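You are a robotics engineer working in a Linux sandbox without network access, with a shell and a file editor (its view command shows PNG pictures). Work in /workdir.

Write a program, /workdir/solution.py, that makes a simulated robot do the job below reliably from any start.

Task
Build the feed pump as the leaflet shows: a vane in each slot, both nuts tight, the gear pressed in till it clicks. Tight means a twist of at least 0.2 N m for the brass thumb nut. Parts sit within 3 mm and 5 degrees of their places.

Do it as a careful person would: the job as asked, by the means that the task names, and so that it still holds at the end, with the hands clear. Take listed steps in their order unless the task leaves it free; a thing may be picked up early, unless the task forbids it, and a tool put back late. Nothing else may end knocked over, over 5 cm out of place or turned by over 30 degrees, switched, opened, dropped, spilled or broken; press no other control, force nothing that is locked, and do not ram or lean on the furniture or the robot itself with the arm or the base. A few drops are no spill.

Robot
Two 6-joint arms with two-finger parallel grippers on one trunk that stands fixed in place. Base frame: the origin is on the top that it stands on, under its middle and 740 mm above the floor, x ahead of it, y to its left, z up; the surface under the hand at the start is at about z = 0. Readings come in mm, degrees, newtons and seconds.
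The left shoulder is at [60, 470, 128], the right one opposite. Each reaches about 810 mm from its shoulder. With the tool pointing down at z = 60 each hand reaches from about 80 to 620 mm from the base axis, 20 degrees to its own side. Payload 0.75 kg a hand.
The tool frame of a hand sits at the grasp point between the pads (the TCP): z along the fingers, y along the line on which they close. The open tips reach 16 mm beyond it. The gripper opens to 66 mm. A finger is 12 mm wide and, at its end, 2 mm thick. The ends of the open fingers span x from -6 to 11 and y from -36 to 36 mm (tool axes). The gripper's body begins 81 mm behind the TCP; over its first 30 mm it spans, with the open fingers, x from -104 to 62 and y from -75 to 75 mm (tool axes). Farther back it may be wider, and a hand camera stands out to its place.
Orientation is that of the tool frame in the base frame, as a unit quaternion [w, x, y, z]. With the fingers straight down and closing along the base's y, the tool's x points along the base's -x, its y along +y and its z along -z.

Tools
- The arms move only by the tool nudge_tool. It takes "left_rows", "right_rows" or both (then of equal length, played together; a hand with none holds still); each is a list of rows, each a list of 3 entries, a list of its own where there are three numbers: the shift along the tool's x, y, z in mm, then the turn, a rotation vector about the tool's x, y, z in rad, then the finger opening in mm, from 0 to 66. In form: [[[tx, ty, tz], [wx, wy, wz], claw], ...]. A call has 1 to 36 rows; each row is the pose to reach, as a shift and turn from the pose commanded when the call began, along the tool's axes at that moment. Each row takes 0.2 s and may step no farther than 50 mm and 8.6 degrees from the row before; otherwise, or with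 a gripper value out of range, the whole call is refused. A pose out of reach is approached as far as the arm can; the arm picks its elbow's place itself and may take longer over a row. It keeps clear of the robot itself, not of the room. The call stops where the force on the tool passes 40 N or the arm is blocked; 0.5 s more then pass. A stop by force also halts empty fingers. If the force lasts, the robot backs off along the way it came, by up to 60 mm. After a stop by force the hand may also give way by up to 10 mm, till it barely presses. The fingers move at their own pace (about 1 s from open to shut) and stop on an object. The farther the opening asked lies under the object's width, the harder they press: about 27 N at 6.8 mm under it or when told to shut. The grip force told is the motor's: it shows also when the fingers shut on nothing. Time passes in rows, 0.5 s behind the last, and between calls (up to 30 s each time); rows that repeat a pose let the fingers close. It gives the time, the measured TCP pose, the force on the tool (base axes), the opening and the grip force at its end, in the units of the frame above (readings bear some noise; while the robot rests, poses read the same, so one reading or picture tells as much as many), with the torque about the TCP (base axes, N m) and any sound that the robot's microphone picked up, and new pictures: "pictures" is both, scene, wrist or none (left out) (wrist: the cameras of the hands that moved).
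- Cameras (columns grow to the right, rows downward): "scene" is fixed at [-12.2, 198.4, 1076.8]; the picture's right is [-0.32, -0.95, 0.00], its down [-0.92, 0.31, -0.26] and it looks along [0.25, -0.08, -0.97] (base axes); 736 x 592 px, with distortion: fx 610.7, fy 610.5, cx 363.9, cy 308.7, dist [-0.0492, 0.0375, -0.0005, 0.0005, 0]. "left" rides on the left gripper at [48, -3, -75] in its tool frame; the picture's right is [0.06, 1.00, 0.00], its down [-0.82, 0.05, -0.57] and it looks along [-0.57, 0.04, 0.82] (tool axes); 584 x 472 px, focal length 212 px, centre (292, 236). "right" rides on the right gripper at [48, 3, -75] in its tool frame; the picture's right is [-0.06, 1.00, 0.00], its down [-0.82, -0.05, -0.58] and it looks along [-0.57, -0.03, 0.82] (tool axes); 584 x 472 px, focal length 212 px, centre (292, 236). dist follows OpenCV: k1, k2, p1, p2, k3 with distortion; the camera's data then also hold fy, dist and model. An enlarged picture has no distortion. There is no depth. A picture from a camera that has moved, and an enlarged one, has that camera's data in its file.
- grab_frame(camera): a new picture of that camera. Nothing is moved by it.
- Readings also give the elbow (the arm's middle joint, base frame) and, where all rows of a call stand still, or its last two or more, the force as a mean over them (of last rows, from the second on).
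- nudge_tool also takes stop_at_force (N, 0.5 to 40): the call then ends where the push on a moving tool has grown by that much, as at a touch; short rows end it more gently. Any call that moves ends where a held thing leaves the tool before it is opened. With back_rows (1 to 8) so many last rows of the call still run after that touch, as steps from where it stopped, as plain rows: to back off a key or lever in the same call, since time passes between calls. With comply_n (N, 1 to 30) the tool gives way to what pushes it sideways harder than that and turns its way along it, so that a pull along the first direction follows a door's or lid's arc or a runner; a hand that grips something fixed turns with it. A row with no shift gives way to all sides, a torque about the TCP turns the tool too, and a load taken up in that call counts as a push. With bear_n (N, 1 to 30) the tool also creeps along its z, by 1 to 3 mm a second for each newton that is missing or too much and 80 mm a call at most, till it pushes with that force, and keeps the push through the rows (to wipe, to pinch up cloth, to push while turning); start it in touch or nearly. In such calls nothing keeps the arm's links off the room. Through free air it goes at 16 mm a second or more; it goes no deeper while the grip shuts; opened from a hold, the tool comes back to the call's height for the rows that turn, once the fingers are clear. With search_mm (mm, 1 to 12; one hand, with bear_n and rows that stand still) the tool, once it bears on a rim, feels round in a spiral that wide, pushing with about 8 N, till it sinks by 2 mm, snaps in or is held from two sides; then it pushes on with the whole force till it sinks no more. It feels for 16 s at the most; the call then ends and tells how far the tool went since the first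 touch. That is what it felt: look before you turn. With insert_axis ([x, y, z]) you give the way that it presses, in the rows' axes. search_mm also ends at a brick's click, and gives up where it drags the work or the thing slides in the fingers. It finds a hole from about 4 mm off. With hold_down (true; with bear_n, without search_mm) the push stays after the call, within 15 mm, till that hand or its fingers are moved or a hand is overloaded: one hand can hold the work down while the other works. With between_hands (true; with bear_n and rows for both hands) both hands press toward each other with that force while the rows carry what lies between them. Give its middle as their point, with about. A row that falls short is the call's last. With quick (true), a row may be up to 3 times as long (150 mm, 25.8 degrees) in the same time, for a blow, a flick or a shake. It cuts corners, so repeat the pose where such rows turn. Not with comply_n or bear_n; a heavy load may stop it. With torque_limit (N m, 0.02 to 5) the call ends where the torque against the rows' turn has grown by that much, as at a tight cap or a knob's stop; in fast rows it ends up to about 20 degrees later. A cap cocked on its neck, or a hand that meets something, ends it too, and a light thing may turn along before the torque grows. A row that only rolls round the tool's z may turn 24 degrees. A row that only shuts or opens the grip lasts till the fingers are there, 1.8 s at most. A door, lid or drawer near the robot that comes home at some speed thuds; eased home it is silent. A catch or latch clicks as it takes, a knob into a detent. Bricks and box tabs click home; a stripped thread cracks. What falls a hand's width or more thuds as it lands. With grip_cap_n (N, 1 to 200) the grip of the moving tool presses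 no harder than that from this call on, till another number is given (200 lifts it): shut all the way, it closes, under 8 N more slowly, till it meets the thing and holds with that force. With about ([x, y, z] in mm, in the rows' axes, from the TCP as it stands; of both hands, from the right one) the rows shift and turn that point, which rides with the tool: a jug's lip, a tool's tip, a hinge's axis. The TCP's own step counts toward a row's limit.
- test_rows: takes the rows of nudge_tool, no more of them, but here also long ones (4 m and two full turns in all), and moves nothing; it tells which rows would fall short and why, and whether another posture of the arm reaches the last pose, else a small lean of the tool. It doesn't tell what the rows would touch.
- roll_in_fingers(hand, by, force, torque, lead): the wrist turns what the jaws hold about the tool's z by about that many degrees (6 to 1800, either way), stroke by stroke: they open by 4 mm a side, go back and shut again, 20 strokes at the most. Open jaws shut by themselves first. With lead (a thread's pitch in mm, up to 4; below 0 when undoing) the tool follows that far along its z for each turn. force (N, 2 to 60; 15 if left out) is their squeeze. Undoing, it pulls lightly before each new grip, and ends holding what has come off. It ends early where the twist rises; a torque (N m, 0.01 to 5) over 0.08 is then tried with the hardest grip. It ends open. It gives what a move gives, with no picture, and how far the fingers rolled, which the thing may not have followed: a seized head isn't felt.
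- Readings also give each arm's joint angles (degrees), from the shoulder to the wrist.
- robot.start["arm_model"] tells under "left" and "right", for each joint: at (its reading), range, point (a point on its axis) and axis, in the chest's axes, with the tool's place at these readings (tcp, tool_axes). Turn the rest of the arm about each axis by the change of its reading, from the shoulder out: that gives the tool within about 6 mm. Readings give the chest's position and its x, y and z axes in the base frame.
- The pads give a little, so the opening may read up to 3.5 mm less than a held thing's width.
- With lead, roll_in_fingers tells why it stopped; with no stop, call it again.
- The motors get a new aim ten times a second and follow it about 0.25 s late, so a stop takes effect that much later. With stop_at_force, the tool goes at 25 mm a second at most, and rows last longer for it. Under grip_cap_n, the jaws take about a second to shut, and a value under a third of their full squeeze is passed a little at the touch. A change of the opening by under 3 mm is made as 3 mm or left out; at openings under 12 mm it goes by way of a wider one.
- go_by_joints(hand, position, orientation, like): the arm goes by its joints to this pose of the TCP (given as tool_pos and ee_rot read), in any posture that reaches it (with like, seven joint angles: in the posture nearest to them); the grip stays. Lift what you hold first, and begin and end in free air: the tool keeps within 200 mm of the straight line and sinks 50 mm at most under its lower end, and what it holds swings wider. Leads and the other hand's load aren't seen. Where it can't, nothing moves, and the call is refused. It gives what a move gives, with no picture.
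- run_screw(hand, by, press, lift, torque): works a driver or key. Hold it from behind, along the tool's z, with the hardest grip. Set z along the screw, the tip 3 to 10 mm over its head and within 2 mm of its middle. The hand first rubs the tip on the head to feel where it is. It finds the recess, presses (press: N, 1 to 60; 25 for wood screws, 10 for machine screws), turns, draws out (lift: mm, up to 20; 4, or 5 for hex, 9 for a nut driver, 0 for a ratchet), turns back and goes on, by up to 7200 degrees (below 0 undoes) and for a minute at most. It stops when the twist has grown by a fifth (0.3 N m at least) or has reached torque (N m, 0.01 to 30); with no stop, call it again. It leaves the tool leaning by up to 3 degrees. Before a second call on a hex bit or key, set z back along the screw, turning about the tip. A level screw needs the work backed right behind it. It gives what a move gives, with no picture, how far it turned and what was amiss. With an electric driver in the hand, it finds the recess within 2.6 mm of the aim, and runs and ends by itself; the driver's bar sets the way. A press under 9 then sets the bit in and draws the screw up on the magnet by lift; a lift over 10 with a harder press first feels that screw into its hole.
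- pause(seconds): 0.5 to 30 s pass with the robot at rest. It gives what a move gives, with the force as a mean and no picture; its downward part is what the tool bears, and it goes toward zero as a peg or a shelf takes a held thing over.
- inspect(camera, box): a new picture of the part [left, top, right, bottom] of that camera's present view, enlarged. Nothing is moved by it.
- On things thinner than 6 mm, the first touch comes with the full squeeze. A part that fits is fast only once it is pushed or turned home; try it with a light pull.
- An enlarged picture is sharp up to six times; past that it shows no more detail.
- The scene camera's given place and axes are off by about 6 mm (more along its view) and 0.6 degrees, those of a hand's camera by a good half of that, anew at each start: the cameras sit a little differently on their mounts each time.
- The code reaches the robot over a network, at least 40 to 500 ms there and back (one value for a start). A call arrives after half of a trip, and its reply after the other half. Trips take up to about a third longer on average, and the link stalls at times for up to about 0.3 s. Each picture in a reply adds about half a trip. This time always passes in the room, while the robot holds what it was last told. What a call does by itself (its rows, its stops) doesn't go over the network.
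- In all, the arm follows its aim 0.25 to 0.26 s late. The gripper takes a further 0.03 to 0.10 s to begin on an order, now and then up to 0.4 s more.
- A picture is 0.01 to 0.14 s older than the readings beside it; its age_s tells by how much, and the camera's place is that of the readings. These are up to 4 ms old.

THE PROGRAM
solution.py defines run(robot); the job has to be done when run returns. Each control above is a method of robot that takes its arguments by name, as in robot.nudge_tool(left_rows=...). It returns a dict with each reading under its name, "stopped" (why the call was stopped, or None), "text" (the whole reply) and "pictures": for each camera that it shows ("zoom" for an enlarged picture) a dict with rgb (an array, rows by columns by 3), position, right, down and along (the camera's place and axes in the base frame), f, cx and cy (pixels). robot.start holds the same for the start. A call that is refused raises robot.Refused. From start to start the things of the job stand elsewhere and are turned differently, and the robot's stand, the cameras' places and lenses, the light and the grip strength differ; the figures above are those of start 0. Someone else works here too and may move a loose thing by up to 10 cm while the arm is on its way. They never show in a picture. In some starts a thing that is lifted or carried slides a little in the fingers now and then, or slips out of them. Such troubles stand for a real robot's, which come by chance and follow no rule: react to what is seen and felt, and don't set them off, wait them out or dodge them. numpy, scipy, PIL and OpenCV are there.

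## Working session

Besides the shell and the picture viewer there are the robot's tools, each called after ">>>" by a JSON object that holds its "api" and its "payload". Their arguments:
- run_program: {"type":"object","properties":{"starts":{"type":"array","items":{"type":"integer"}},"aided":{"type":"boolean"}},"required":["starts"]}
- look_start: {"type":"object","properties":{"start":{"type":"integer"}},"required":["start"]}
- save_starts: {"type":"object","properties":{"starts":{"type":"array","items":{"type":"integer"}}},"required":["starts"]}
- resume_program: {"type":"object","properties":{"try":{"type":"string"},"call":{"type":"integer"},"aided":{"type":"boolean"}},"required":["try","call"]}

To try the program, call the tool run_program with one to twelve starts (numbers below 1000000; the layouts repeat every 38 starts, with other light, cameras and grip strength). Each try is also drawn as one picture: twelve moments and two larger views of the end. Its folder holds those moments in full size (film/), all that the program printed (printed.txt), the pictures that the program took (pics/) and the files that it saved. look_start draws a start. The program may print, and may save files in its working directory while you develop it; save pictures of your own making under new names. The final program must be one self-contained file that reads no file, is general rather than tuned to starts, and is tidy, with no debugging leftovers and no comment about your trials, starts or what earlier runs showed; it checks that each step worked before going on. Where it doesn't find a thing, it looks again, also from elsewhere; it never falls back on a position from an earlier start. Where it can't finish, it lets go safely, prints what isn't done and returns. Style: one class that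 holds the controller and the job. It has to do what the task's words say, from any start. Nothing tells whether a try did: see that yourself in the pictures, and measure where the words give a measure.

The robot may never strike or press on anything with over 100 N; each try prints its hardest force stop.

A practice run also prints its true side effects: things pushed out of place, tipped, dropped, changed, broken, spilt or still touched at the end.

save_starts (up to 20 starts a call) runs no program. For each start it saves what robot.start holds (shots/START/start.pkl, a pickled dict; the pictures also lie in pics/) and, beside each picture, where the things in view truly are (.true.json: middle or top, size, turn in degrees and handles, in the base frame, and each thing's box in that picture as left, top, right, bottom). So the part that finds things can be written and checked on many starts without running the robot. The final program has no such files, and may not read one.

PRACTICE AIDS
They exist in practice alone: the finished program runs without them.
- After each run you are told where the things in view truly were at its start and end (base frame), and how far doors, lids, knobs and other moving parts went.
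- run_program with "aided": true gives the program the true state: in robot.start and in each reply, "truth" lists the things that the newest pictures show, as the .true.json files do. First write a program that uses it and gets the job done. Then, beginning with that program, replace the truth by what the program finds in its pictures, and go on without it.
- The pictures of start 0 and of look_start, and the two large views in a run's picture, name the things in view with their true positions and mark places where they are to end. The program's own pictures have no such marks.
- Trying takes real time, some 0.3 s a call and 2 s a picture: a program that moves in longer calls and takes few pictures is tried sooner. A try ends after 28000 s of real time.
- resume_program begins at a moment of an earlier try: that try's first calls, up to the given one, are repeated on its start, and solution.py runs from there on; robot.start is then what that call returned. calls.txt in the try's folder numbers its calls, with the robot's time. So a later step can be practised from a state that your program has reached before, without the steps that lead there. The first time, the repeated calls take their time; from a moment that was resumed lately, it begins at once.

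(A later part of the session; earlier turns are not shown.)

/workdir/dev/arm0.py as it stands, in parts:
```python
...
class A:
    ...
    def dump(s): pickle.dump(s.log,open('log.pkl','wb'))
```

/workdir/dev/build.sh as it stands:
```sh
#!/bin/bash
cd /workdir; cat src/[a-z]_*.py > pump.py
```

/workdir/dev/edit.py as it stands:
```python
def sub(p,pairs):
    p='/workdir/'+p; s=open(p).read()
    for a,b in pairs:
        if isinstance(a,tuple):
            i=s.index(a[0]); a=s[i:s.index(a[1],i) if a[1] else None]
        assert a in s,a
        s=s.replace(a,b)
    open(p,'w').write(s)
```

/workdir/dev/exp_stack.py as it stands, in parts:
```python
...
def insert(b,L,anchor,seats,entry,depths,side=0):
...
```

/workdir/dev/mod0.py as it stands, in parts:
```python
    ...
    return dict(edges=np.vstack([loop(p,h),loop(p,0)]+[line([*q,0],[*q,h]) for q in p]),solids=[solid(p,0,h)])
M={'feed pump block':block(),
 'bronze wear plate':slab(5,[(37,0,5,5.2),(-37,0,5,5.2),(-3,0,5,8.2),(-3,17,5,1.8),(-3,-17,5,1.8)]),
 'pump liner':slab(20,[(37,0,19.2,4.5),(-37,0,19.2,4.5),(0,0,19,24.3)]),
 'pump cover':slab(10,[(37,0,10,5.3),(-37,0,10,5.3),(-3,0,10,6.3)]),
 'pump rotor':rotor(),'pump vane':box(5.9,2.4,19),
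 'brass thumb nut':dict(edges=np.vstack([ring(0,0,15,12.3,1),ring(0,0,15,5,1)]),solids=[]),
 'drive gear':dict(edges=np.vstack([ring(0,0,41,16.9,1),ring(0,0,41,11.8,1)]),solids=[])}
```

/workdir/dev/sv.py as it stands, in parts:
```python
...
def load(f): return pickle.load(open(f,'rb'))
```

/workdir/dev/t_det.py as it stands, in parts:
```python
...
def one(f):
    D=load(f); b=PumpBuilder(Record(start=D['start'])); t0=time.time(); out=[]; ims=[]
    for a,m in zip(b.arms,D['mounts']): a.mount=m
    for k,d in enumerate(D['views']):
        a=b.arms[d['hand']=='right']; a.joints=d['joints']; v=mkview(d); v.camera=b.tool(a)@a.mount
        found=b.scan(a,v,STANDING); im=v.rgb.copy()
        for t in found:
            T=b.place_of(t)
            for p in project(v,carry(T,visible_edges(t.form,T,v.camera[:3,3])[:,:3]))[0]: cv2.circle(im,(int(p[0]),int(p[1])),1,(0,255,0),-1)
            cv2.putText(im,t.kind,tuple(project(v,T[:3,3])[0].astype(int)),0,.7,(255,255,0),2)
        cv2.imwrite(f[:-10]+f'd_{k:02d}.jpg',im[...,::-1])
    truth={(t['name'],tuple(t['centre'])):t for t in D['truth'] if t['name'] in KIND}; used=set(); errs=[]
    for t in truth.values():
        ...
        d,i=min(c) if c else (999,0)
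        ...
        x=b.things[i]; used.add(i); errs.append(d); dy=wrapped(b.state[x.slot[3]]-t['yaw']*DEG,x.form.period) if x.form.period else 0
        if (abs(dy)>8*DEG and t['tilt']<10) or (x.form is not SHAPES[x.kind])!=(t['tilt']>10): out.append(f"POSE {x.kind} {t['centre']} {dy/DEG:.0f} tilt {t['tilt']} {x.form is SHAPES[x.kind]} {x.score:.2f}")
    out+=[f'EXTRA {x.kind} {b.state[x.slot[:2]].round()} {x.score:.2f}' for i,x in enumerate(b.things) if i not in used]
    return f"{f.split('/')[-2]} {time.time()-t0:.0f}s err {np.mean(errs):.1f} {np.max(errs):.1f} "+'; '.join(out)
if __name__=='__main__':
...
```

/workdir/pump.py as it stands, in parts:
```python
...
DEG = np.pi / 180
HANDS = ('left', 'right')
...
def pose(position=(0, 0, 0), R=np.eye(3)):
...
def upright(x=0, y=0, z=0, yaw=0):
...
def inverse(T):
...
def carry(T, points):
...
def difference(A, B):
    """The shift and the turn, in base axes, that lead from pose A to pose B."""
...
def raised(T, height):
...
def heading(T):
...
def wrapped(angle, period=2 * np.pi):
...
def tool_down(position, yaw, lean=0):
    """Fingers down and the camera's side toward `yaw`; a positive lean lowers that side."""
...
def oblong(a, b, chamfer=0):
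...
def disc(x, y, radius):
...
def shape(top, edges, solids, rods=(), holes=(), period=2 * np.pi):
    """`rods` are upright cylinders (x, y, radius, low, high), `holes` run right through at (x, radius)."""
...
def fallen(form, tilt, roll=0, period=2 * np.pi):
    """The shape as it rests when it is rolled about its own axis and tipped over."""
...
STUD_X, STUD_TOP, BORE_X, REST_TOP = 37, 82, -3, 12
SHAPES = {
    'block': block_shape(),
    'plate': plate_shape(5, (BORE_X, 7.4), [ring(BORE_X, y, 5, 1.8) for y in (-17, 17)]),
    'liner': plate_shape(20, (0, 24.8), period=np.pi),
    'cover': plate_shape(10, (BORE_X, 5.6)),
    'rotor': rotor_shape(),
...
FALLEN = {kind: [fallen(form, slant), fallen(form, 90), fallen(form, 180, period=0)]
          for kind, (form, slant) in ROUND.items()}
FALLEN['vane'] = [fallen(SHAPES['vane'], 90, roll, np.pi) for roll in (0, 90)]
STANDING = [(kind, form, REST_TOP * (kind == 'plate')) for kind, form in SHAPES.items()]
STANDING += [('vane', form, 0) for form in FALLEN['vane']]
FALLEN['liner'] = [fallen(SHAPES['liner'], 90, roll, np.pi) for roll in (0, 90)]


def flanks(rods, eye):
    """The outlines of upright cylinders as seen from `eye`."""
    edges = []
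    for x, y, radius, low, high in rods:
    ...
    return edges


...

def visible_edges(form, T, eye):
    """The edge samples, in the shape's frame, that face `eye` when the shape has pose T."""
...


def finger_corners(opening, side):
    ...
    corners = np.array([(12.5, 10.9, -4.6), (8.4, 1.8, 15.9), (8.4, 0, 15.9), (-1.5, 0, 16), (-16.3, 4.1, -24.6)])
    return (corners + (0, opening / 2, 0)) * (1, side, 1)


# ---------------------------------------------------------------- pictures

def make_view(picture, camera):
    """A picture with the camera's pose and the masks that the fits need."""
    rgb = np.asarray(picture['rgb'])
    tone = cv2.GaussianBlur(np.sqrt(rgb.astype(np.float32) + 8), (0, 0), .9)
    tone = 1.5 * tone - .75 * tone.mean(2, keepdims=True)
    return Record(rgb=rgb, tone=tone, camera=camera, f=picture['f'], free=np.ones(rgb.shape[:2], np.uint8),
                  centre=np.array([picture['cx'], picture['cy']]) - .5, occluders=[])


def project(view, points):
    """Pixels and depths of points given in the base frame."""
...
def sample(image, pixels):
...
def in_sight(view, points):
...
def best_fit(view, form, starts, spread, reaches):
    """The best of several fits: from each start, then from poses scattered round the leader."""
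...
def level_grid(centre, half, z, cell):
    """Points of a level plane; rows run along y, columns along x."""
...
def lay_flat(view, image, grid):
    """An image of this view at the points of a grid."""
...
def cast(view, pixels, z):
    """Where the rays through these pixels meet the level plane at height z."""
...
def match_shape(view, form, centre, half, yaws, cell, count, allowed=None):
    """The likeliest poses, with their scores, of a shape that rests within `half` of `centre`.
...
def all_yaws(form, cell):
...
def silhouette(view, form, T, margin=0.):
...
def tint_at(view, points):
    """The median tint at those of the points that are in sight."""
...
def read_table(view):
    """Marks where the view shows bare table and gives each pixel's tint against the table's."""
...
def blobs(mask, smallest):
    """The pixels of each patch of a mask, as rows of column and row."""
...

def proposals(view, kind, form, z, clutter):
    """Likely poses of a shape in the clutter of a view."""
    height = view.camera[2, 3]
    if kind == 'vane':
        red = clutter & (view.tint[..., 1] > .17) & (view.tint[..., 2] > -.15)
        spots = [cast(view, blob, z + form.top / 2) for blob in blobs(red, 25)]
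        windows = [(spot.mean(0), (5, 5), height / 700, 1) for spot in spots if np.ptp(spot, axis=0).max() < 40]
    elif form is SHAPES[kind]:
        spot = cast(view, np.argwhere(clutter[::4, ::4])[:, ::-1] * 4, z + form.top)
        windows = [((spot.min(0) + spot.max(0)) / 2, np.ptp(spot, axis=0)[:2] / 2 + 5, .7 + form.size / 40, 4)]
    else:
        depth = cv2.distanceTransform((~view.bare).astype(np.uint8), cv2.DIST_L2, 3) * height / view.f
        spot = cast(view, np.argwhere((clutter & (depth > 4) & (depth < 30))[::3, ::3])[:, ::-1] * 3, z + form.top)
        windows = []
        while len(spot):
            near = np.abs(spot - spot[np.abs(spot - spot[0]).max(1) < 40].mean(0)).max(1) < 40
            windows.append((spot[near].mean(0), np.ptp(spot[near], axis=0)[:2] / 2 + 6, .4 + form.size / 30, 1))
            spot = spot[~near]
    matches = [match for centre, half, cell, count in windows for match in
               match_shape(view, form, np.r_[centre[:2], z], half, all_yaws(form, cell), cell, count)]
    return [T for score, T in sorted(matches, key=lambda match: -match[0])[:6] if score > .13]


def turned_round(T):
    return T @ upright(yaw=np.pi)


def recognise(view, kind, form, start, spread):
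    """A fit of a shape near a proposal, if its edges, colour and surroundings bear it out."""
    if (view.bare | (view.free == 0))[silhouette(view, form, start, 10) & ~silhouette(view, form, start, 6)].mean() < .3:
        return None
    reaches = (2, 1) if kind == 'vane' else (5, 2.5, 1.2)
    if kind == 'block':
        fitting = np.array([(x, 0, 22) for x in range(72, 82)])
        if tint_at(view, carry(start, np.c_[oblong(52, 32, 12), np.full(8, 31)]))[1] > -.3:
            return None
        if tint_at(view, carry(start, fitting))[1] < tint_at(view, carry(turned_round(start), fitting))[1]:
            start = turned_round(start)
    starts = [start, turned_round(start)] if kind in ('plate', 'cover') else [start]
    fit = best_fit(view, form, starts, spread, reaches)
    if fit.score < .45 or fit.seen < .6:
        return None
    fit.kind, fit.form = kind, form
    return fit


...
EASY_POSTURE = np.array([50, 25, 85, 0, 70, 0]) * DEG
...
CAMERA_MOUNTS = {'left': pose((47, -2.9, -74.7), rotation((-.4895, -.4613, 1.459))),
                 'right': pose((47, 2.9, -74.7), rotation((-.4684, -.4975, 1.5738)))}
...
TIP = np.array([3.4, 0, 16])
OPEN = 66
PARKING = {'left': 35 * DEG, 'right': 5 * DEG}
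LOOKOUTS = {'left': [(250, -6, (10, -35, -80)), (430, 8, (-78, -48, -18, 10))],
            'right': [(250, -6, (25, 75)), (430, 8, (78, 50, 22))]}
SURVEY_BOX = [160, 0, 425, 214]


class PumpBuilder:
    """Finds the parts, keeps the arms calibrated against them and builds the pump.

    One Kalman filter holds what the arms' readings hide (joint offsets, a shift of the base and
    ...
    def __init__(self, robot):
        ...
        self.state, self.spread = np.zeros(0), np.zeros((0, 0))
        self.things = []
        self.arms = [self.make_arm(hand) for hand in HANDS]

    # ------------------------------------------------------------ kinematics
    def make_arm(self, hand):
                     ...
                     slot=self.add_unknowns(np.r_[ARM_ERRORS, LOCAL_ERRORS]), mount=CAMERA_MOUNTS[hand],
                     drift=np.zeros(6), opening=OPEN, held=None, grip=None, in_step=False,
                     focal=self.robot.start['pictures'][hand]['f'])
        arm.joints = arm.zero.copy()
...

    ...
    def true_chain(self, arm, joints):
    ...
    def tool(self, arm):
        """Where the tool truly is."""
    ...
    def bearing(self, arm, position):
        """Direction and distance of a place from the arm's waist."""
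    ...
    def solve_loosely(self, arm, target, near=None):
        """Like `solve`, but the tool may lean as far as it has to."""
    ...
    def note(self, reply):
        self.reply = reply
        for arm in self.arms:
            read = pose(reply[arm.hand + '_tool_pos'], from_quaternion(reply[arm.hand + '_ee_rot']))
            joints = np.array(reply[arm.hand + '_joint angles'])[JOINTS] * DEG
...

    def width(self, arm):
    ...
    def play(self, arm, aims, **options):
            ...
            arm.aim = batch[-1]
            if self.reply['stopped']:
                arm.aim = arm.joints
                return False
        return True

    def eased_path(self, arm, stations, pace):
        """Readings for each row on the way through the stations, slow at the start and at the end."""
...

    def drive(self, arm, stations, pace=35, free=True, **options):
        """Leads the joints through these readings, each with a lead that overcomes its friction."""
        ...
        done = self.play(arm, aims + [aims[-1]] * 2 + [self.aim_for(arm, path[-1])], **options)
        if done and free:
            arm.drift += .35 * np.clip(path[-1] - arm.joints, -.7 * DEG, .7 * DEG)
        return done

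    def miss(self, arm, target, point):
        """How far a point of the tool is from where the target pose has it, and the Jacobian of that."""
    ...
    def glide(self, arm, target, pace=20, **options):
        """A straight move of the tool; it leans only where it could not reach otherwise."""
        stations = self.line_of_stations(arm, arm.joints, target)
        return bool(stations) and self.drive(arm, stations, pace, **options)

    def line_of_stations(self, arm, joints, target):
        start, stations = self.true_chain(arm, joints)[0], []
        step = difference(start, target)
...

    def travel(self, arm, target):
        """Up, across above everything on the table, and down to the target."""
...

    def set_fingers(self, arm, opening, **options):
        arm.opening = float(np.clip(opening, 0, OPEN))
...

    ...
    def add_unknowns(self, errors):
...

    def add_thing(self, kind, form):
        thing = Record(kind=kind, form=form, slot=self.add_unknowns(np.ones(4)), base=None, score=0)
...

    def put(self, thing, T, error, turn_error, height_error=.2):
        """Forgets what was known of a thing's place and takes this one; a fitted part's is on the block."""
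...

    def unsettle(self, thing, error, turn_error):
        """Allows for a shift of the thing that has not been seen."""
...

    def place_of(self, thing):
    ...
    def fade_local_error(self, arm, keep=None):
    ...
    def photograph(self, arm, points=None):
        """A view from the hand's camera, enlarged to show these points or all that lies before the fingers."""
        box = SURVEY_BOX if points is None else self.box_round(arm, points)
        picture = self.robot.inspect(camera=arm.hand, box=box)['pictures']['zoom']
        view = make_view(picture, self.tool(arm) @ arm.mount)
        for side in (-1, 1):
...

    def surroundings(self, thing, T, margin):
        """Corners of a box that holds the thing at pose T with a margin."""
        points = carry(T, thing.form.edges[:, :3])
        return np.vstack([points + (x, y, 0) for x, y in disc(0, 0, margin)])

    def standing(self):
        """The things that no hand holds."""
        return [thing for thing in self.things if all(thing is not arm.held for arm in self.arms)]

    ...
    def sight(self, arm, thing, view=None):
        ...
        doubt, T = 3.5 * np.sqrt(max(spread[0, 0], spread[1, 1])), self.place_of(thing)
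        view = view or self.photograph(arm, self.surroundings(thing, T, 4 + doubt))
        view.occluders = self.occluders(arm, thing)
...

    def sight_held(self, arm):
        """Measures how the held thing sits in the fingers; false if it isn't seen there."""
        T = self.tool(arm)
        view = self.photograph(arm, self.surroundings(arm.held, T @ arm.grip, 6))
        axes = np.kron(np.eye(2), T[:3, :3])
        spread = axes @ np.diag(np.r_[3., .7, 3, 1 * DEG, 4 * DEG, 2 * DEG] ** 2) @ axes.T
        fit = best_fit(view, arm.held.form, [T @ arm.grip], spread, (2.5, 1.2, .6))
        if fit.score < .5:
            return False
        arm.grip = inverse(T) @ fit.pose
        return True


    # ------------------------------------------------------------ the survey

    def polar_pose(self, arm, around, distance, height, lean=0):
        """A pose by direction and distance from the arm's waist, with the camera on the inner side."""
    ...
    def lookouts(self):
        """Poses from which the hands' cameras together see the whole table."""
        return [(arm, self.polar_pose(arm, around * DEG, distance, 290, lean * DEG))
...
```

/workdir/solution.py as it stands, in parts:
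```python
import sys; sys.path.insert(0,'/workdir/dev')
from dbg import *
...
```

```bash
cd /workdir; python - <<'E'
import sys; sys.path.insert(0,'dev')
from edit import sub
sub('src/a_geometry.py',[
(("STANDING = [(kind","def flanks"),"""FALLEN['liner'] = [fallen(SHAPES['liner'], 90, roll, np.pi) for roll in (0, 90)]
KIT = ['block', 'plate', 'liner', 'rotor', 'vane', 'vane', 'vane', 'vane', 'cover', 'nut', 'nut', 'gear']


"""),
("def visible_edges(",'''def gap_to(form, T, points):
    """How far the points are outside a shape at pose T; below zero inside."""
    local = carry(inverse(T), points)
    return np.min([(local @ faces[:, :3].T - faces[:, 3]).max(-1) for faces in form.solids], axis=0)


def visible_edges('''),
("    return (corners + (0, opening / 2, 0)) * (1, side, 1)\n",'''    return (corners + (0, opening / 2, 0)) * (1, side, 1)


def hand_points(opening):
    """Points on the outside of the hand (tool frame), each with the room that it should have."""
    fingers = [(x, side * (opening / 2 + y), 16 - h, 2.5 + h / 20) for side in (-1, 1)
               for h in (0, 5, 10, 15, 20, 26, 33, 42, 56, 72)
               for x, y in ((8.4 + .2 * h, 2 + .44 * h), (-.1 * h, 2 + .44 * h), (-1.5 - .37 * h, .1 * h), (8.4, 0))]
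    outline = [(x, y) for x in (-104, -65, 62) for y in (-22, 0, 22)] + [(x, y) for x in (-25, 25) for y in (-75, 75)]
    body = [(x, y, z, 15) for x, y in outline for z in (-81, -111)] + [(58, y, -68, 12) for y in (-22, 22)]
    wrist = [(x, y, z, 15) for x, y in disc(0, 0, 45)[::2] for z in (-150, -200)]
    return np.array(fingers + body + wrist)
'''),
])
sub('src/b_vision.py',[
(("def proposals(","def turned_round"),'''def proposals(view, kind, form, z, clutter):
    """Likely poses of a shape in the clutter of a view."""
    height = view.camera[2, 3]
    if kind == 'vane':
        red = clutter & (view.tint[..., 1] > .17) & (view.tint[..., 2] > -.15)
        spots = [cast(view, blob, z + form.top / 2) for blob in blobs(red, 25)]
        windows = [(spot.mean(0), (5, 5), height / 700, 1) for spot in spots if np.ptp(spot, axis=0).max() < 40]
    elif form is SHAPES[kind]:
        spot = cast(view, np.argwhere(clutter[::4, ::4])[:, ::-1] * 4, z + form.top)
        windows = [((spot.min(0) + spot.max(0)) / 2, np.ptp(spot, axis=0)[:2] / 2 + 5, .7 + form.size / 40, 4)]
    else:
        depth = cv2.distanceTransform((~view.bare).astype(np.uint8), cv2.DIST_L2, 3) * height / view.f
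        spot = cast(view, np.argwhere((clutter & (depth > 4) & (depth < 30))[::3, ::3])[:, ::-1] * 3, z + form.top)
        windows = []
        while len(spot):
            near = np.abs(spot - spot[np.abs(spot - spot[0]).max(1) < 40].mean(0)).max(1) < 40
            windows.append((spot[near].mean(0), np.ptp(spot[near], axis=0)[:2] / 2 + 6, .4 + form.size / 30, 1))
            spot = spot[~near]
    matches = [match for centre, half, cell, count in windows for match in
               match_shape(view, form, np.r_[centre[:2], z], half, all_yaws(form, cell), cell, count, clutter_near(clutter))]
    return [T for score, T in sorted(matches, key=lambda match: -match[0])[:6] if score > .13]


def clutter_near(clutter):
    return cv2.dilate(clutter.astype(np.uint8), np.ones((61, 61), np.uint8))


'''),
(("def recognise(",None),'''def recognise(view, kind, form, start, spread):
    """A fit of a shape near a proposal, if its edges, colour and surroundings bear it out."""
    around = silhouette(view, form, start, 11) & ~silhouette(view, form, start, 6) & (view.free > 0)
    if not around.any() or view.bare[around].mean() < .35:
        return None
    if kind == 'block':
        fitting = np.array([(x, 0, 22) for x in range(72, 82)])
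        if tint_at(view, carry(start, np.c_[oblong(52, 32, 12), np.full(8, 31)]))[1] > -.3:
            return None
        if tint_at(view, carry(start, fitting))[1] < tint_at(view, carry(turned_round(start), fitting))[1]:
            start = turned_round(start)
    fit = best_fit(view, form, [start], spread, (2, 1) if kind == 'vane' else (5, 2.5, 1.2))
    if fit.score < .42 or fit.seen < .6:
        return None
    fit.kind, fit.form, fit.around = kind, form, view.bare[around].mean()
    return fit
'''),
])
sub('src/c_arm.py',[
("        self.things = []\n        self.arms = [self.make_arm(hand) for hand in HANDS]\n",
"""        self.things = [Record(kind=kind, form=SHAPES[kind], slot=self.add_unknowns(np.ones(4)), base=None,
                              found=False, last_seen=None) for kind in KIT]
        self.block = self.things[0]
        self.arms = [self.make_arm(hand) for hand in HANDS]
        self.views, self.plate_rest, self.room, self.snapped = [], None, None, False
"""),
("in_step=False,\n","in_step=False, knows_block=False,\n"),
("        self.reply = reply\n","        self.reply = reply\n        self.snapped |= 'snap' in reply['text'].partition('heard:')[2]\n"),
(("    def add_thing(","    def put("),""),
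("""            if self.reply['stopped']:
                arm.aim = arm.joints
                return False
""","""            stop = self.reply['stopped']
            if stop:
                arm.aim = arm.joints
            if arm.held is not None and ('held thing' in (stop or '') or self.width(arm) < arm.held_width - 2.5):
                self.let_slip(arm)
            if stop:
                return False
"""),
("    def eased_path(",'''    def let_slip(self, arm):
        thing, arm.held = arm.held, None
        self.forget(thing, self.tool(arm)[:3, 3])
        raise Trouble(f'the {thing.kind} slipped out')

    def eased_path('''),
("""        if done and free:
            arm.drift""","""        if free and not done:
            raise Trouble(self.reply['stopped'])
        if free:
            arm.drift"""),
("""        stations = self.line_of_stations(arm, arm.joints, target)
        return bool(stations) and self.drive(arm, stations, pace, **options)
""","""        stations = self.line_of_stations(arm, arm.joints, target)
        if not stations:
            raise Trouble('a pose is out of reach')
        return self.drive(arm, stations, pace, **options)
"""),
(("    def travel(","    def set_fingers"),'''    def above(self, arm, joints):
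        """Stations that take the hand straight up till it, and what it holds, clears all on the table."""
        T = self.true_chain(arm, joints)[0]
        rise = TRAVEL_LEVEL - carry(T, self.outline(arm)[:, :3])[:, 2].min()
        return self.line_of_stations(arm, joints, raised(T, rise)) if rise > 3 else []

    def travel(self, arm, target):
        """Up, across on a way that clears the tall things, and down to the target."""
        goal = self.solve_loosely(arm, target)
        if goal is None:
            raise Trouble('a pose is out of reach')
        if np.linalg.norm(target[:3, 3] - self.parking(arm)[:3, 3]) > 1:
            self.park(self.other(arm))
        up, down = self.above(arm, arm.joints), self.above(arm, goal)[::-1] + [goal]
        ends = [(up or [arm.joints])[-1], down[0]]
        ways = [[]] + [[self.drawn_in(arm, joints, *via) for joints in ends] for via in DETOURS]
        way = min(ways, key=lambda way: self.crowding_along(arm, [ends[0], *way, ends[1]]) + len(way))
        self.drive(arm, up + way + down, 45)

    def drawn_in(self, arm, joints, distance, height):
        """The same swing of the waist and roll of the wrist, with the hand elsewhere."""
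        around = self.bearing(arm, self.true_chain(arm, joints)[0][:3, 3])[0]
        inner = self.solve_loosely(arm, self.polar_pose(arm, around, distance, height))
        return joints if inner is None else np.r_[inner[:5], joints[5]]

    def polar_pose(self, arm, around, distance, height, lean=0):
        """A pose by direction and distance from the arm's waist, with the camera on the inner side."""
        x, y = arm.points[0, :2] + distance * np.array([np.cos(around), np.sin(around)])
        return tool_down((x, y, height), around + np.pi, lean)

    def other(self, arm):
        return self.arms[arm is self.arms[0]]

    def parking(self, arm):
        return self.polar_pose(arm, PARKING[arm.hand], 230, 290)

    def park(self, arm):
        if np.linalg.norm(difference(self.tool(arm), self.parking(arm))[:3]) > 60:
            self.travel(arm, self.parking(arm))

'''),
("    def unsettle(",'''    def forget(self, thing, last_seen=None):
        thing.last_seen = self.place_of(thing)[:3, 3] if last_seen is None else last_seen
        thing.found, thing.base = False, None

    def unsettle('''),
("""        return [thing for thing in self.things if all(thing is not arm.held for arm in self.arms)]""",
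"""        return [thing for thing in self.things if thing.found and (thing.base or thing).found
                and all(thing is not arm.held for arm in self.arms)]"""),
('"""The things that no hand holds."""','"""The things whose place is known and that no hand holds."""'),
("""        picture = self.robot.inspect(camera=arm.hand, box=box)['pictures']['zoom']
""","""        picture = self.robot.inspect(camera=arm.hand, box=box)['pictures']['zoom']
"""),
("""    def surroundings(self, thing, T, margin):
        \"\"\"Corners of a box that holds the thing at pose T with a margin.\"\"\"
        points = carry(T, thing.form.edges[:, :3])
        return np.vstack([points + (x, y, 0) for x, y in disc(0, 0, margin)])

""",""),
("self.surroundings(thing, T, 4 + doubt)","surroundings(thing.form, T, 4 + doubt)"),
(("    def sight_held(",None),'''    def sight_held(self, arm):
        """Measures how the held thing sits in the fingers, where it may have slid."""
        T, form = self.tool(arm), arm.held.form
        view = self.photograph(arm, surroundings(form, T @ arm.grasped, 10))
        axes = np.kron(np.eye(2), T[:3, :3])
        tight, loose = (axes @ np.diag(errors ** 2) @ axes.T for errors in (GRASP_ERRORS, SLIDE_ERRORS))
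        fit = best_fit(view, form, [T @ arm.grasped], tight, (1.5, .8, .5))
        if fit.score < .8:
            slides = [T @ pose((x, 0, z)) @ arm.grasped for x in (-6, -3, 0, 3, 6) for z in (-3, 0, 3, 6)]
            slid = best_fit(view, form, slides, loose, (2.5, 1.2, .5))
            if slid.score > max(fit.score + .08, .45):
                fit, arm.grasped = slid, inverse(T) @ slid.pose
        if fit.score > .4:
            arm.grip = inverse(T) @ fit.pose
        return fit.score > .4
'''),
("OPEN = 66\n","""OPEN = 66
GRASP_ERRORS = np.r_[.8, .4, .8, 1 * DEG, 1.5 * DEG, 1.5 * DEG]
SLIDE_ERRORS = np.r_[3, .4, 3, 1 * DEG, 8 * DEG, 1.5 * DEG]
TRAVEL_LEVEL = 105
DETOURS = [(370, 150), (290, 150), (330, 300)]
MAP_CELL, CLUTTER_TOP, LEAFLET_TOP, LEAFLET_SLOPE = 3, 28, 270, .25
MAP = level_grid((330, 40), (420, 660), 0, MAP_CELL)
POSTS = [(0, 0, 48, 118), (0, 0, 20, 1000), (60, 470, 75, 200), (60, -470, 75, 200)]
Trouble = RuntimeError
"""),
])
sub('src/a_geometry.py',[("def gap_to(",'''def surroundings(form, T, margin):
    """Points that enclose a shape at pose T with a margin."""
    points = carry(T, form.edges[:, :3])
    return np.vstack([points + (x, y, 0) for x, y in disc(0, 0, margin)])


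def gap_to(''')])
E
cat > src/d_survey.py <<'E'

    # ------------------------------------------------------------ finding the parts

    def missing(self):
        return [thing for thing in self.things if not thing.found]

    def lookouts(self, shift):
        """Poses from which the hands' cameras together see the whole table."""
        return [(arm, self.polar_pose(arm, (around + 12 * shift) * DEG, distance - 45 * abs(shift), 290, lean * DEG))
                for arm in self.arms for distance, lean, directions in LOOKOUTS[arm.hand] for around in directions]

    def lookouts_over(self, place):
        stations = []
        for arm in sorted(self.arms, key=lambda arm: self.bearing(arm, place)[1]):
            around, distance = self.bearing(arm, place)
            reach = np.clip(distance, 200, 430)
            if distance < 650:
                stations.append((arm, self.polar_pose(arm, around, reach, 290, np.arctan2(distance - reach, 300))))
        return stations

    def survey(self):
        """Looks over the whole table, to find the parts and to chart what else is there."""
        for arm, station in self.lookouts(0):
            self.travel(arm, station)
            self.views.append(self.scan(arm, False))
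        self.chart()

    def search(self, thing):
        """Looks for a part: where it was last, then all over the table, from ever other places."""
        near = np.zeros(3) if thing.last_seen is None else thing.last_seen
        stations = [] if thing.last_seen is None else self.lookouts_over(near)
        for shift in (1, 0, -1):
            stations += sorted(self.lookouts(shift), key=lambda station: np.linalg.norm(station[1][:3, 3] - near))
        for arm, station in stations:
            if not thing.found and self.solve_loosely(arm, station) is not None:
                self.travel(arm, station)
                self.scan(arm, True)
        if not thing.found:
            raise LookupError(f'the {thing.kind} is nowhere to be seen')

    def scan(self, arm, fallen_too):
        """Enters the missing parts that lie before the hand. The large ones calibrate it and come first."""
        self.fade_local_error(arm)
        view = self.photograph(arm)
        view.arm, view.joints = arm, arm.joints
        read_table(view)
        for thing in self.standing():
            if thing.base is None and thing.form.size > 20 and in_sight(
                    view, carry(self.place_of(thing), thing.form.corners)).mean() > .8:
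                self.sight(arm, thing, view)
                view.camera = self.tool(arm) @ arm.mount
        view.occluders, tried = [], []
        for large in (True, False):
            kinds = {thing.kind for thing in self.missing() if (SHAPES[thing.kind].size > 20) == large}
            for find in self.find_parts(arm, view, self.forms_of(sorted(kinds), fallen_too), tried):
                fit = self.identify(arm, find, fallen_too)
                if fit is not None and self.enter(arm, fit):
                    tried.append(find.mask)
            view.camera = self.tool(arm) @ arm.mount
        return view

    @staticmethod
    def forms_of(kinds, fallen_too):
        """The (kind, shape) pairs that parts of these kinds may show."""
        return [(kind, form) for kind in kinds
                for form in [SHAPES[kind], *FALLEN.get(kind, []) * (fallen_too or kind == 'vane')]]

    def unknown_spread(self, arm):
        """How far a part that is seen for the first time may be from a level pose on the table."""
        jacobian, slopes = self.true_chain(arm, arm.joints)[1], np.zeros((6, len(self.state)))
        slopes[:, arm.slot] = np.c_[jacobian, jacobian * (arm.joints - EASY_POSTURE), np.eye(6)[:, :3], np.eye(6)]
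        tilt = np.sqrt(np.diag(slopes[3:5] @ self.spread @ slopes[3:5].T).max()) + 1 * DEG
        return np.diag(np.r_[np.full(3, 2 + 150 * tilt), tilt, tilt, 8 * DEG] ** 2)

    def find_parts(self, arm, view, forms, known):
        """Fits of these shapes to what is new in the view, the most telling first."""
        taken = np.zeros_like(view.bare)
        for mask in known + [silhouette(view, thing.form, self.place_of(thing), 3) for thing in self.standing()]:
            taken |= mask
        clutter = (~view.bare & ~taken & (view.free > 0)).astype(np.uint8)
        clutter = cv2.morphologyEx(clutter, cv2.MORPH_OPEN, np.ones((3, 3), np.uint8)) > 0
        spread, fits, finds = self.unknown_spread(arm), [], []
        for kind, form in forms if clutter[::4, ::4].any() else ():
            starts = proposals(view, kind, form, REST_TOP * (kind == 'plate'), clutter)
            fits += filter(None, (recognise(view, kind, form, start, spread) for start in starts))
        for fit in sorted(fits, key=telling, reverse=True):
            fit.mask, fit.local = silhouette(view, fit.form, fit.pose), inverse(view.camera) @ fit.pose
            if taken[fit.mask].mean() < .5:
                finds.append(fit)
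                taken |= fit.mask
        return finds

    def identify(self, arm, find, fallen_too):
        """Tells from an enlarged picture which part a find is and how it lies; None if it is no part."""
        seen, spread = self.tool(arm) @ arm.mount @ find.local, self.unknown_spread(arm)
        view, fits = self.photograph(arm, surroundings(find.form, seen, 10)), []
        middle = project(view, carry(seen @ inverse(find.form.rest), (0, 0, find.form.top)))[0]
        for kind, form in self.forms_of(next(kinds for kinds in LOOKALIKES if find.kind in kinds), fallen_too):
            if form.size > 50 and form is SHAPES[kind] and find.form is SHAPES[find.kind]:
                start = seen @ upright(z=find.form.top - form.top)
                starts = [start, turned_round(start)][:1 + (kind in ('plate', 'cover'))]
            else:
                cell, half = .2 + form.size / 45, 5 + find.form.size / 3
                centre = cast(view, middle, form.top)[0] * (1, 1, 0)
                starts = [T for _, T in match_shape(view, form, centre, (half, half), all_yaws(form, cell), cell, 2)]
            fits.append(best_fit(view, form, starts, spread, (1.5, .7) if kind == 'vane' else (3, 1.5, .8)))
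            fits[-1].kind, fits[-1].form = kind, form
        best = max(fits, key=telling)
        return best if best.score > (.5 if best.kind == 'block' else .6) and best.seen > .6 else None

    def enter(self, arm, fit):
        """Takes a fit for a known part that is seen again, or else for a missing one."""
        foot = fit.pose @ inverse(fit.form.rest)
        for thing in self.standing():
            apart = np.linalg.norm(self.place_of(thing)[:2, 3] - fit.pose[:2, 3])
            if thing.form is fit.form and thing.base is None and apart < 45:
                turn = self.state[thing.slot[3]] - heading(foot)
                turn -= wrapped(turn, fit.form.period) if fit.form.period else 0
                spin = pose(foot[:3, 3]) @ upright(yaw=turn) @ pose(-foot[:3, 3])
                if self.absorb(arm, thing, Record(pose=spin @ fit.pose, spread=fit.spread)):
                    return True
            if gap_to(thing.form, self.place_of(thing), carry(fit.pose, fit.form.corners.mean(0))) < 3:
                return False
        lost = [thing for thing in self.missing() if thing.kind == fit.kind]
        if not lost:
            return False
        thing = max(lost, key=lambda thing: thing.last_seen is not None)
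        on_rest = thing.kind == 'plate' and thing.last_seen is None
        height, doubt = (REST_TOP / 2, 5) if thing.kind == 'plate' and not on_rest else (REST_TOP * on_rest, .2)
        thing.form = fit.form
        self.put(thing, upright(*foot[:2, 3], height, heading(foot)) @ fit.form.rest, 80, 20 * DEG, doubt)
        thing.found = self.absorb(arm, thing, fit)
        return thing.found

    # ------------------------------------------------------------ room to move in

    def chart(self):
        """Maps where the survey saw neither bare table nor a part; what is wide and far off is the leaflet."""
        clutter = np.ones(MAP.shape[:2], bool)
        for view in self.views:
            view.camera, empty = self.true_chain(view.arm, view.joints)[0] @ view.arm.mount, view.bare.copy()
            for thing in self.standing():
                if thing is not self.block:
                    empty |= silhouette(view, thing.form, self.place_of(thing), 7) & (view.free > 0)
            clutter &= lay_flat(view, empty.astype(np.uint8), MAP) == 0
        core = (distance_map(~clutter) > 65) & (MAP[..., 0] > 400)
        labels = cv2.connectedComponents(core.astype(np.uint8))[1]
        tall = clutter & (distance_map(np.isin(labels, labels[:, -1]) & core) < 80)
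        for plate in [thing for thing in self.standing() if thing.kind == 'plate']:
            clutter |= (np.abs(carry(inverse(self.place_of(plate)), MAP)[..., :2]) < (40, 24)).all(-1)
        self.room = Record(clutter=distance_map(clutter), tall=distance_map(tall))
        self.views = []

    def gaps(self, points, but=None):
        """How far points are from the things that are certain to be there, and from the clutter."""
        x, y, z = np.moveaxis(points, -1, 0)
        solid = [np.maximum(np.hypot(x - px, y - py) - radius, z - top) for px, py, radius, top in POSTS]
        for thing in self.standing():
            T = self.place_of(thing)
            if thing is not but and np.hypot(x - T[0, 3], y - T[1, 3]).min() < thing.form.size + 70:
                solid.append(gap_to(thing.form, T, points))
        if self.room is None:
            return np.min(solid, axis=0), np.full(x.shape, np.inf)
        cells = (points[..., :2] - MAP[0, 0, :2]).reshape(1, -1, 2) / MAP_CELL
        back = np.reshape(z, (1, -1, 1)) * (LEAFLET_SLOPE / MAP_CELL, 0)
        solid.append(np.maximum(sample(self.room.tall, cells - back).reshape(x.shape), z - LEAFLET_TOP))
        return np.min(solid, axis=0), np.maximum(sample(self.room.clutter, cells).reshape(x.shape), z - CLUTTER_TOP)

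    def crowding(self, T, outline, but=None):
        """By how much a hand with this outline and pose falls short of the room that it should have."""
        points, room = carry(T, outline[:, :3]), outline[:, 3]
        solid, clutter = self.gaps(points, but)
        low = np.where(room > 10, 4, -1) - points[:, 2]
        return max(0, (room - solid).max()) + .5 * max(0, (room - clutter).max()) + 3 * max(0, low.max())

    def outline(self, arm):
        """The outline of a hand with what it holds."""
        points = hand_points(self.width(arm))
        if arm.held is None:
            return points
        return np.vstack([points, np.insert(carry(arm.grip, arm.held.form.corners), 3, 5, axis=1)])

    def crowding_along(self, arm, stations):
        outline = self.outline(arm) + (0, 0, 0, 5)
        between = [a + (b - a) * share for a, b in zip(stations, stations[1:]) for share in np.arange(.05, 1, .1)]
        return max(self.crowding(self.true_chain(arm, joints)[0], outline) for joints in between)
E
python - <<'E'
import sys; sys.path.insert(0,'/workdir/dev')
from edit import sub
sub('src/b_vision.py',[("def turned_round(",'''def telling(fit):
    """Ranks fits of different shapes; a small shape finds its edges more easily by chance."""
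    return fit.score * (fit.form.size * fit.seen) ** .25


def distance_map(mask):
    """The distance of each cell of the table's map from the marked ones; below zero among them."""
    outside, inside = (cv2.distanceTransform(m.astype(np.uint8), cv2.DIST_L2, 5) for m in (~mask, mask))
    return MAP_CELL * np.clip(outside - inside, -999, 999)


def turned_round(''')])
sub('src/a_geometry.py',[("KIT = [","LOOKALIKES = [('block',), ('vane',), ('plate', 'liner', 'cover'), ('rotor', 'nut', 'gear')]\nKIT = [")])
sub('src/c_arm.py',[("self.views, self.plate_rest, self.room, self.snapped = [], None, None, False","self.views, self.room, self.snapped = [], None, False")])
E
cat > dev/dbg.py <<'E'
import sys,os,pickle,time,numpy as np,cv2,traceback
sys.path.insert(0,'/workdir')
import pump
from pump import *
np.set_printoptions(suppress=True,linewidth=220,precision=2)
KIND={'feed pump block':'block','bronze wear plate':'plate','pump liner':'liner','pump cover':'cover','pump rotor':'rotor','pump vane':'vane','brass thumb nut':'nut','drive gear':'gear'}
LOG=[None]; NFIT=[0]; FITS=[]; T0=time.time()
def log(*a):
    if LOG[0] is None: LOG[0]=open('log.txt','w')
    print(*a,file=LOG[0]); LOG[0].flush()
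def d6(v): return np.r_[v[:3],v[3:]/DEG]
def fname(kind,form): return kind+('' if form is SHAPES[kind] else '~%d'%[f is form for f in FALLEN[kind]].index(True))
def allforms(): return [f for k in SHAPES for f in [SHAPES[k]]+FALLEN.get(k,[])]
_fit=pump.best_fit
def fit_hook(view,form,starts,spread,*a,**k):
    f=_fit(view,form,starts,spread,*a,**k); FITS.append((view,form,starts,f)); return f
pump.best_fit=fit_hook
def draw(view,fits,tag):
    im=view.rgb.copy(); c=cv2.morphologyEx(view.free,cv2.MORPH_GRADIENT,np.ones((2,2),np.uint8))>0; im[c]=(0,128,255)
    for f in fits:
        if f.seen:
            for p,g in zip(f.pixels,f.found>.4): cv2.circle(im,(int(p[0]*16),int(p[1]*16)),16,(0,255,0) if g else (255,0,255),-1,cv2.LINE_AA,4)
    NFIT[0]+=1; cv2.imwrite(f'f{NFIT[0]:03d}_{tag}.jpg',im[...,::-1],[1,85]); return f'#{NFIT[0]}'
def flush_fits(tag):
    if not FITS: return ''
    view,form,start,f=max(FITS,key=lambda x:x[3].score*x[3].seen**.5); sc='/'.join(f'{x[3].score:.2f}' for x in FITS); FITS.clear()
    return f'{draw(view,[f],tag)} score {sc} seen {f.seen:.2f}'
class Counter:
    def __init__(s,robot): s._r=robot; s.n=0; s.start=robot.start; s.Refused=robot.Refused; s.truth=robot.start.get('truth')
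    def __getattr__(s,k):
        f=getattr(s._r,k)
        def g(**kw):
            s.n+=1; r=f(**kw)
            if r.get('truth'): s.truth=r['truth']
            if r.get('stopped'): log('   STOP',s.n,k,r['stopped'])
            for l in r.get('text','').split('\n'):
                if 'heard' in l: log('   HEARD',s.n,k,l)
            return r
        return g
class Debug(PumpBuilder):
    def __init__(s,robot):
        super().__init__(Counter(robot))
    def say(s,*a): log(f'[{s.robot.n} t{s.reply["t"]:.0f} r{time.time()-T0:.0f}]',*a)
    def calibrate_camera(s,arm):
        ok=super().calibrate_camera(arm); s.say('mount',arm.hand,ok,d6(difference(CAMERA_MOUNTS[arm.hand],arm.mount))); return ok
    def absorb(s,arm,thing,fit):
        s.inn=d6(difference(s.place_of(thing),fit.pose)); return super().absorb(arm,thing,fit)
    def sight(s,arm,thing,*a,**k):
        FITS.clear(); s.inn=None; ok=super().sight(arm,thing,*a,**k); x=s.state[thing.slot]
        s.say('sight',arm.hand[0],fname(thing.kind,thing.form),bool(ok),flush_fits(thing.kind),'inn',s.inn,'at',np.r_[x[:3],x[3]/DEG].round(1)); return ok
    def sight_held(s,arm,*a,**k):
        FITS.clear(); g=arm.grip; ok=super().sight_held(arm,*a,**k)
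        s.say('held',arm.held.kind,ok,flush_fits('held'),'change',d6(difference(g,arm.grip)),'w',s.width(arm)); return ok
    def settle(s,arm,target,point=TIP,*a,**k):
        n=s.robot.n; e0=d6(s.miss(arm,target,point)[0]); ok=super().settle(arm,target,point,*a,**k)
        s.say('settle',ok,s.robot.n-n,e0[:3],'->',d6(s.miss(arm,target,point)[0])); return ok
    def find_parts(s,arm,view,forms,known):
        r=super().find_parts(arm,view,forms,known); FITS.clear()
        if forms: s.say('finds',arm.hand[0],draw(view,r,'scan'),[f'{fname(f.kind,f.form)} {f.score:.2f} a{f.around:.2f}' for f in r])
        return r
    def identify(s,arm,find,*a):
        FITS.clear(); r=super().identify(arm,find,*a); fs=[x[3] for x in FITS]; b=max(fs,key=telling)
        s.say('  ident',find.kind,'->',r and fname(r.kind,r.form),draw(FITS[0][0],[b],'id'),[f'{fname(f.kind,f.form)} {f.score:.2f}' for f in fs],f'seen {b.seen:.2f}',b.pose[:3,3].round()); FITS.clear(); return r
    def enter(s,arm,fit):
        n=len(s.missing()); s.inn=None; r=super().enter(arm,fit); s.say('  enter',fit.kind,r,'new' if len(s.missing())<n else 'old',s.inn); return r
    def chart(s):
        super().chart(); im=np.full(MAP.shape,255,np.uint8); im[s.room.clutter<0]=150; im[s.room.tall<0]=(200,80,80)
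        for t in s.standing(): im[gap_to(t.form,s.place_of(t),MAP+(0,0,s.place_of(t)[2,3]+t.form.top-2))<1]=(0,0,200)
        cv2.imwrite('map.png',np.rot90(im[::-1],1)[:, :][::1])
    def checkpoint(s,name):
        d={k:v for k,v in s.__dict__.items() if k!='robot'}; d['reply']={k:v for k,v in s.reply.items() if k!='pictures'}
        idx=[[f is t.form for f in allforms()].index(True) for t in s.things]
        pickle.dump((s.robot.n,NFIT[0],idx,d),open(f'cp_{name}.pkl','wb')); s.say('CHECKPOINT',name)
    def restore(s,path):
        s.robot.n,NFIT[0],idx,d=pickle.load(open(path,'rb')); s.__dict__.update(d)
        for t,i in zip(s.things,idx): t.form=allforms()[i]
    @classmethod
    def resumed(c,robot,path):
        s=c.__new__(c); s.robot=Counter(robot); s.restore(path); return s
    def get(s,kind,i=0): return [t for t in s.things if t.kind==kind][i]
    def snap(s,arm,tag,points=None):
        v=s.photograph(arm,points); cv2.imwrite(f's_{tag}.jpg',v.rgb[...,::-1],[1,90])
    def true_things(s,*kinds):
        s.robot.grab_frame(camera='scene')
        for t in s.robot.truth or []:
            if KIND.get(t['name']) in kinds: s.say('   TRUE',KIND[t['name']],t['centre'],t['yaw'],'tilt',t['tilt'],t['foot_top_z'])
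    def compare(s,layout):
        import json,glob
        truth={}
        for f in glob.glob(f'/workdir/shots/{layout}/pics/*.true.json'):
            for t in json.load(open(f)):
                if t['name'] in KIND: truth[t['name'],tuple(t['centre'])]=t
        out=[]; errs=[]
        for t in truth.values():
            c=[(np.linalg.norm(s.state[x.slot[:2]]-t['centre'][:2]),i) for i,x in enumerate(s.things) if x.kind==KIND[t['name']] and x.found]
            d,i=min(c) if c else (999,0)
            if d>25: out.append(f"MISS {KIND[t['name']]} {t['centre']} {d:.0f}"); continue
            x=s.things[i]; errs.append(d); dy=wrapped(s.state[x.slot[3]]-t['yaw']*DEG,x.form.period) if x.form.period else 0
            if (abs(dy)>8*DEG and t['tilt']<10) or (x.form is not SHAPES[x.kind])!=(t['tilt']>10): out.append(f"POSE {x.kind} {t['centre']} {dy/DEG:.0f} tilt {t['tilt']}")
        return f'err {np.mean(errs):.1f} {np.max(errs):.1f} '+'; '.join(out)
    def layout(s):
        import re
        return LAYOUT(s)
def layout_of(b):
    import json,glob
    best=[]
    for n in range(38):
        tr=[t for f in glob.glob(f'/workdir/shots/{n}/pics/*.true.json') for t in json.load(open(f)) if t['name'] in KIND]
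        best.append((sum(min([np.linalg.norm(b.state[x.slot[:2]]-t['centre'][:2]) for t in tr if KIND[t['name']]==x.kind]+[80]) for x in b.standing()),n))
    return min(best)[1]
E
cat > dev/exp_survey.py <<'E'
import sys; sys.path.insert(0,'/workdir/dev')
from dbg import *
def run(robot):
    b=Debug(robot); b.note(robot.start)
    for a in b.arms: b.calibrate_camera(a)
    b.survey(); n=layout_of(b); r=b.compare(n); b.say('RESULT layout',n,r); b.checkpoint('survey')
E
cp dev/exp_survey.py solution.py; bash dev/build.sh; python -c "import pump"; head -c 600 shots/0/pics/*scene.true.json
```

```text
{"time_s": 0.0, "things": [{"name": "feed pump block", "centre": [340.0, 167.0, 41.0], "size": [164.0, 72.0, 82.0], "yaw": -131.0, "tilt": 0, "foot_top_z": [0.0, 82.0], "box": [279, 244, 360, 306]}, {"name": "bronze wear plate", "centre": [391.0, 395.0, 15.0], "size": [96.0, 56.0, 5.0], "yaw": -77.0, "tilt": 0, "foot_top_z": [12.0, 17.0], "box": [161, 264, 206, 311]}, {"name": "pump liner", "centre": [203.0, 336.0, 10.0], "size": [96.0, 56.0, 20.0], "yaw": -86.0, "tilt": 0, "foot_top_z": [0.0, 20.0], "box": [218, 351, 278, 399]}, {"name": "pump rotor", "centre": [440.0, -156.0, 20.0], "size": 
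```

```bash
cd /workdir; sed -i "s/for t in json.load(open(f))/for t in json.load(open(f))['things']/" dev/dbg.py; grep -n "json.load" dev/dbg.py | cut -c1-150
```

```text
91:            for t in json.load(open(f))['things']:
108:        tr=[t for f in glob.glob(f'/workdir/shots/{n}/pics/*.true.json') for t in json.load(open(f))['things'] if t['name'] in KIND]
```

>>> {"api": "run_program", "payload": {"starts": [48]}}

```text
start 48: the program ran to its end; ended at 72 s after 48 calls; force stops 0; side effects: none; picture: runs/027_start48/film.png
truly, at the start (base frame, mm): feed pump block middle [287.0, -30.0, 41.0], turned 106.0 degrees; bronze wear plate middle [402.0, 172.0, 15.0], turned -91.0 degrees; pump liner middle [295.0, 170.0, 10.0], turned -67.0 degrees; pump rotor middle [126.0, -33.0, 20.0], turned 148.0 degrees; pump vane middle [422.0, -230.0, 10.0], turned 6.0 degrees; pump vane middle [399.0, -57.0, 10.0], turned 156.0 degrees; pump vane middle [206.0, -134.0, 10.0], turned 146.0 degrees; pump vane middle [164.0, -270.0, 10.0], turned -82.0 degrees; pump cover middle [67.0, 182.0, 5.0], turned -26.0 degrees; brass thumb nut middle [203.0, 115.0, 8.0], turned -18.0 degrees; brass thumb nut middle [281.0, -415.0, 8.0], turned -19.0 degrees; drive gear middle [417.0, 52.0, 21.0], turned 69.0 degrees; shaft rack middle [370.0, -250.0, 13.0], turned -90.0 degrees; vane rack middle [290.0, -250.0, 6.0], turned -90.0 degrees; plate rest middle [402.0, 172.0, 6.0], turned -91.0 degrees; leaflet middle [603.0, -48.0, 133.0], turned -103.0 degrees
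truly, at the end (base frame, mm): feed pump block middle [287.0, -30.0, 41.0], turned 106.0 degrees; bronze wear plate middle [402.0, 172.0, 15.0], turned -91.0 degrees; pump liner middle [295.0, 170.0, 10.0], turned -67.0 degrees; pump rotor middle [126.0, -33.0, 20.0], turned 148.0 degrees; pump vane middle [422.0, -230.0, 10.0], turned 6.0 degrees; pump vane middle [399.0, -57.0, 10.0], turned 156.0 degrees; pump vane middle [206.0, -134.0, 10.0], turned 146.0 degrees; pump vane middle [164.0, -270.0, 10.0], turned -82.0 degrees; pump cover middle [67.0, 182.0, 5.0], turned -26.0 degrees; brass thumb nut middle [203.0, 115.0, 8.0], turned -18.0 degrees; brass thumb nut middle [281.0, -415.0, 8.0], turned -19.0 degrees; drive gear middle [417.0, 52.0, 21.0], turned 69.0 degrees; shaft rack middle [370.0, -250.0, 13.0], turned -90.0 degrees; vane rack middle [290.0, -250.0, 6.0], turned -90.0 degrees; leaflet middle [603.0, -48.0, 133.0], turned -103.0 degrees
```

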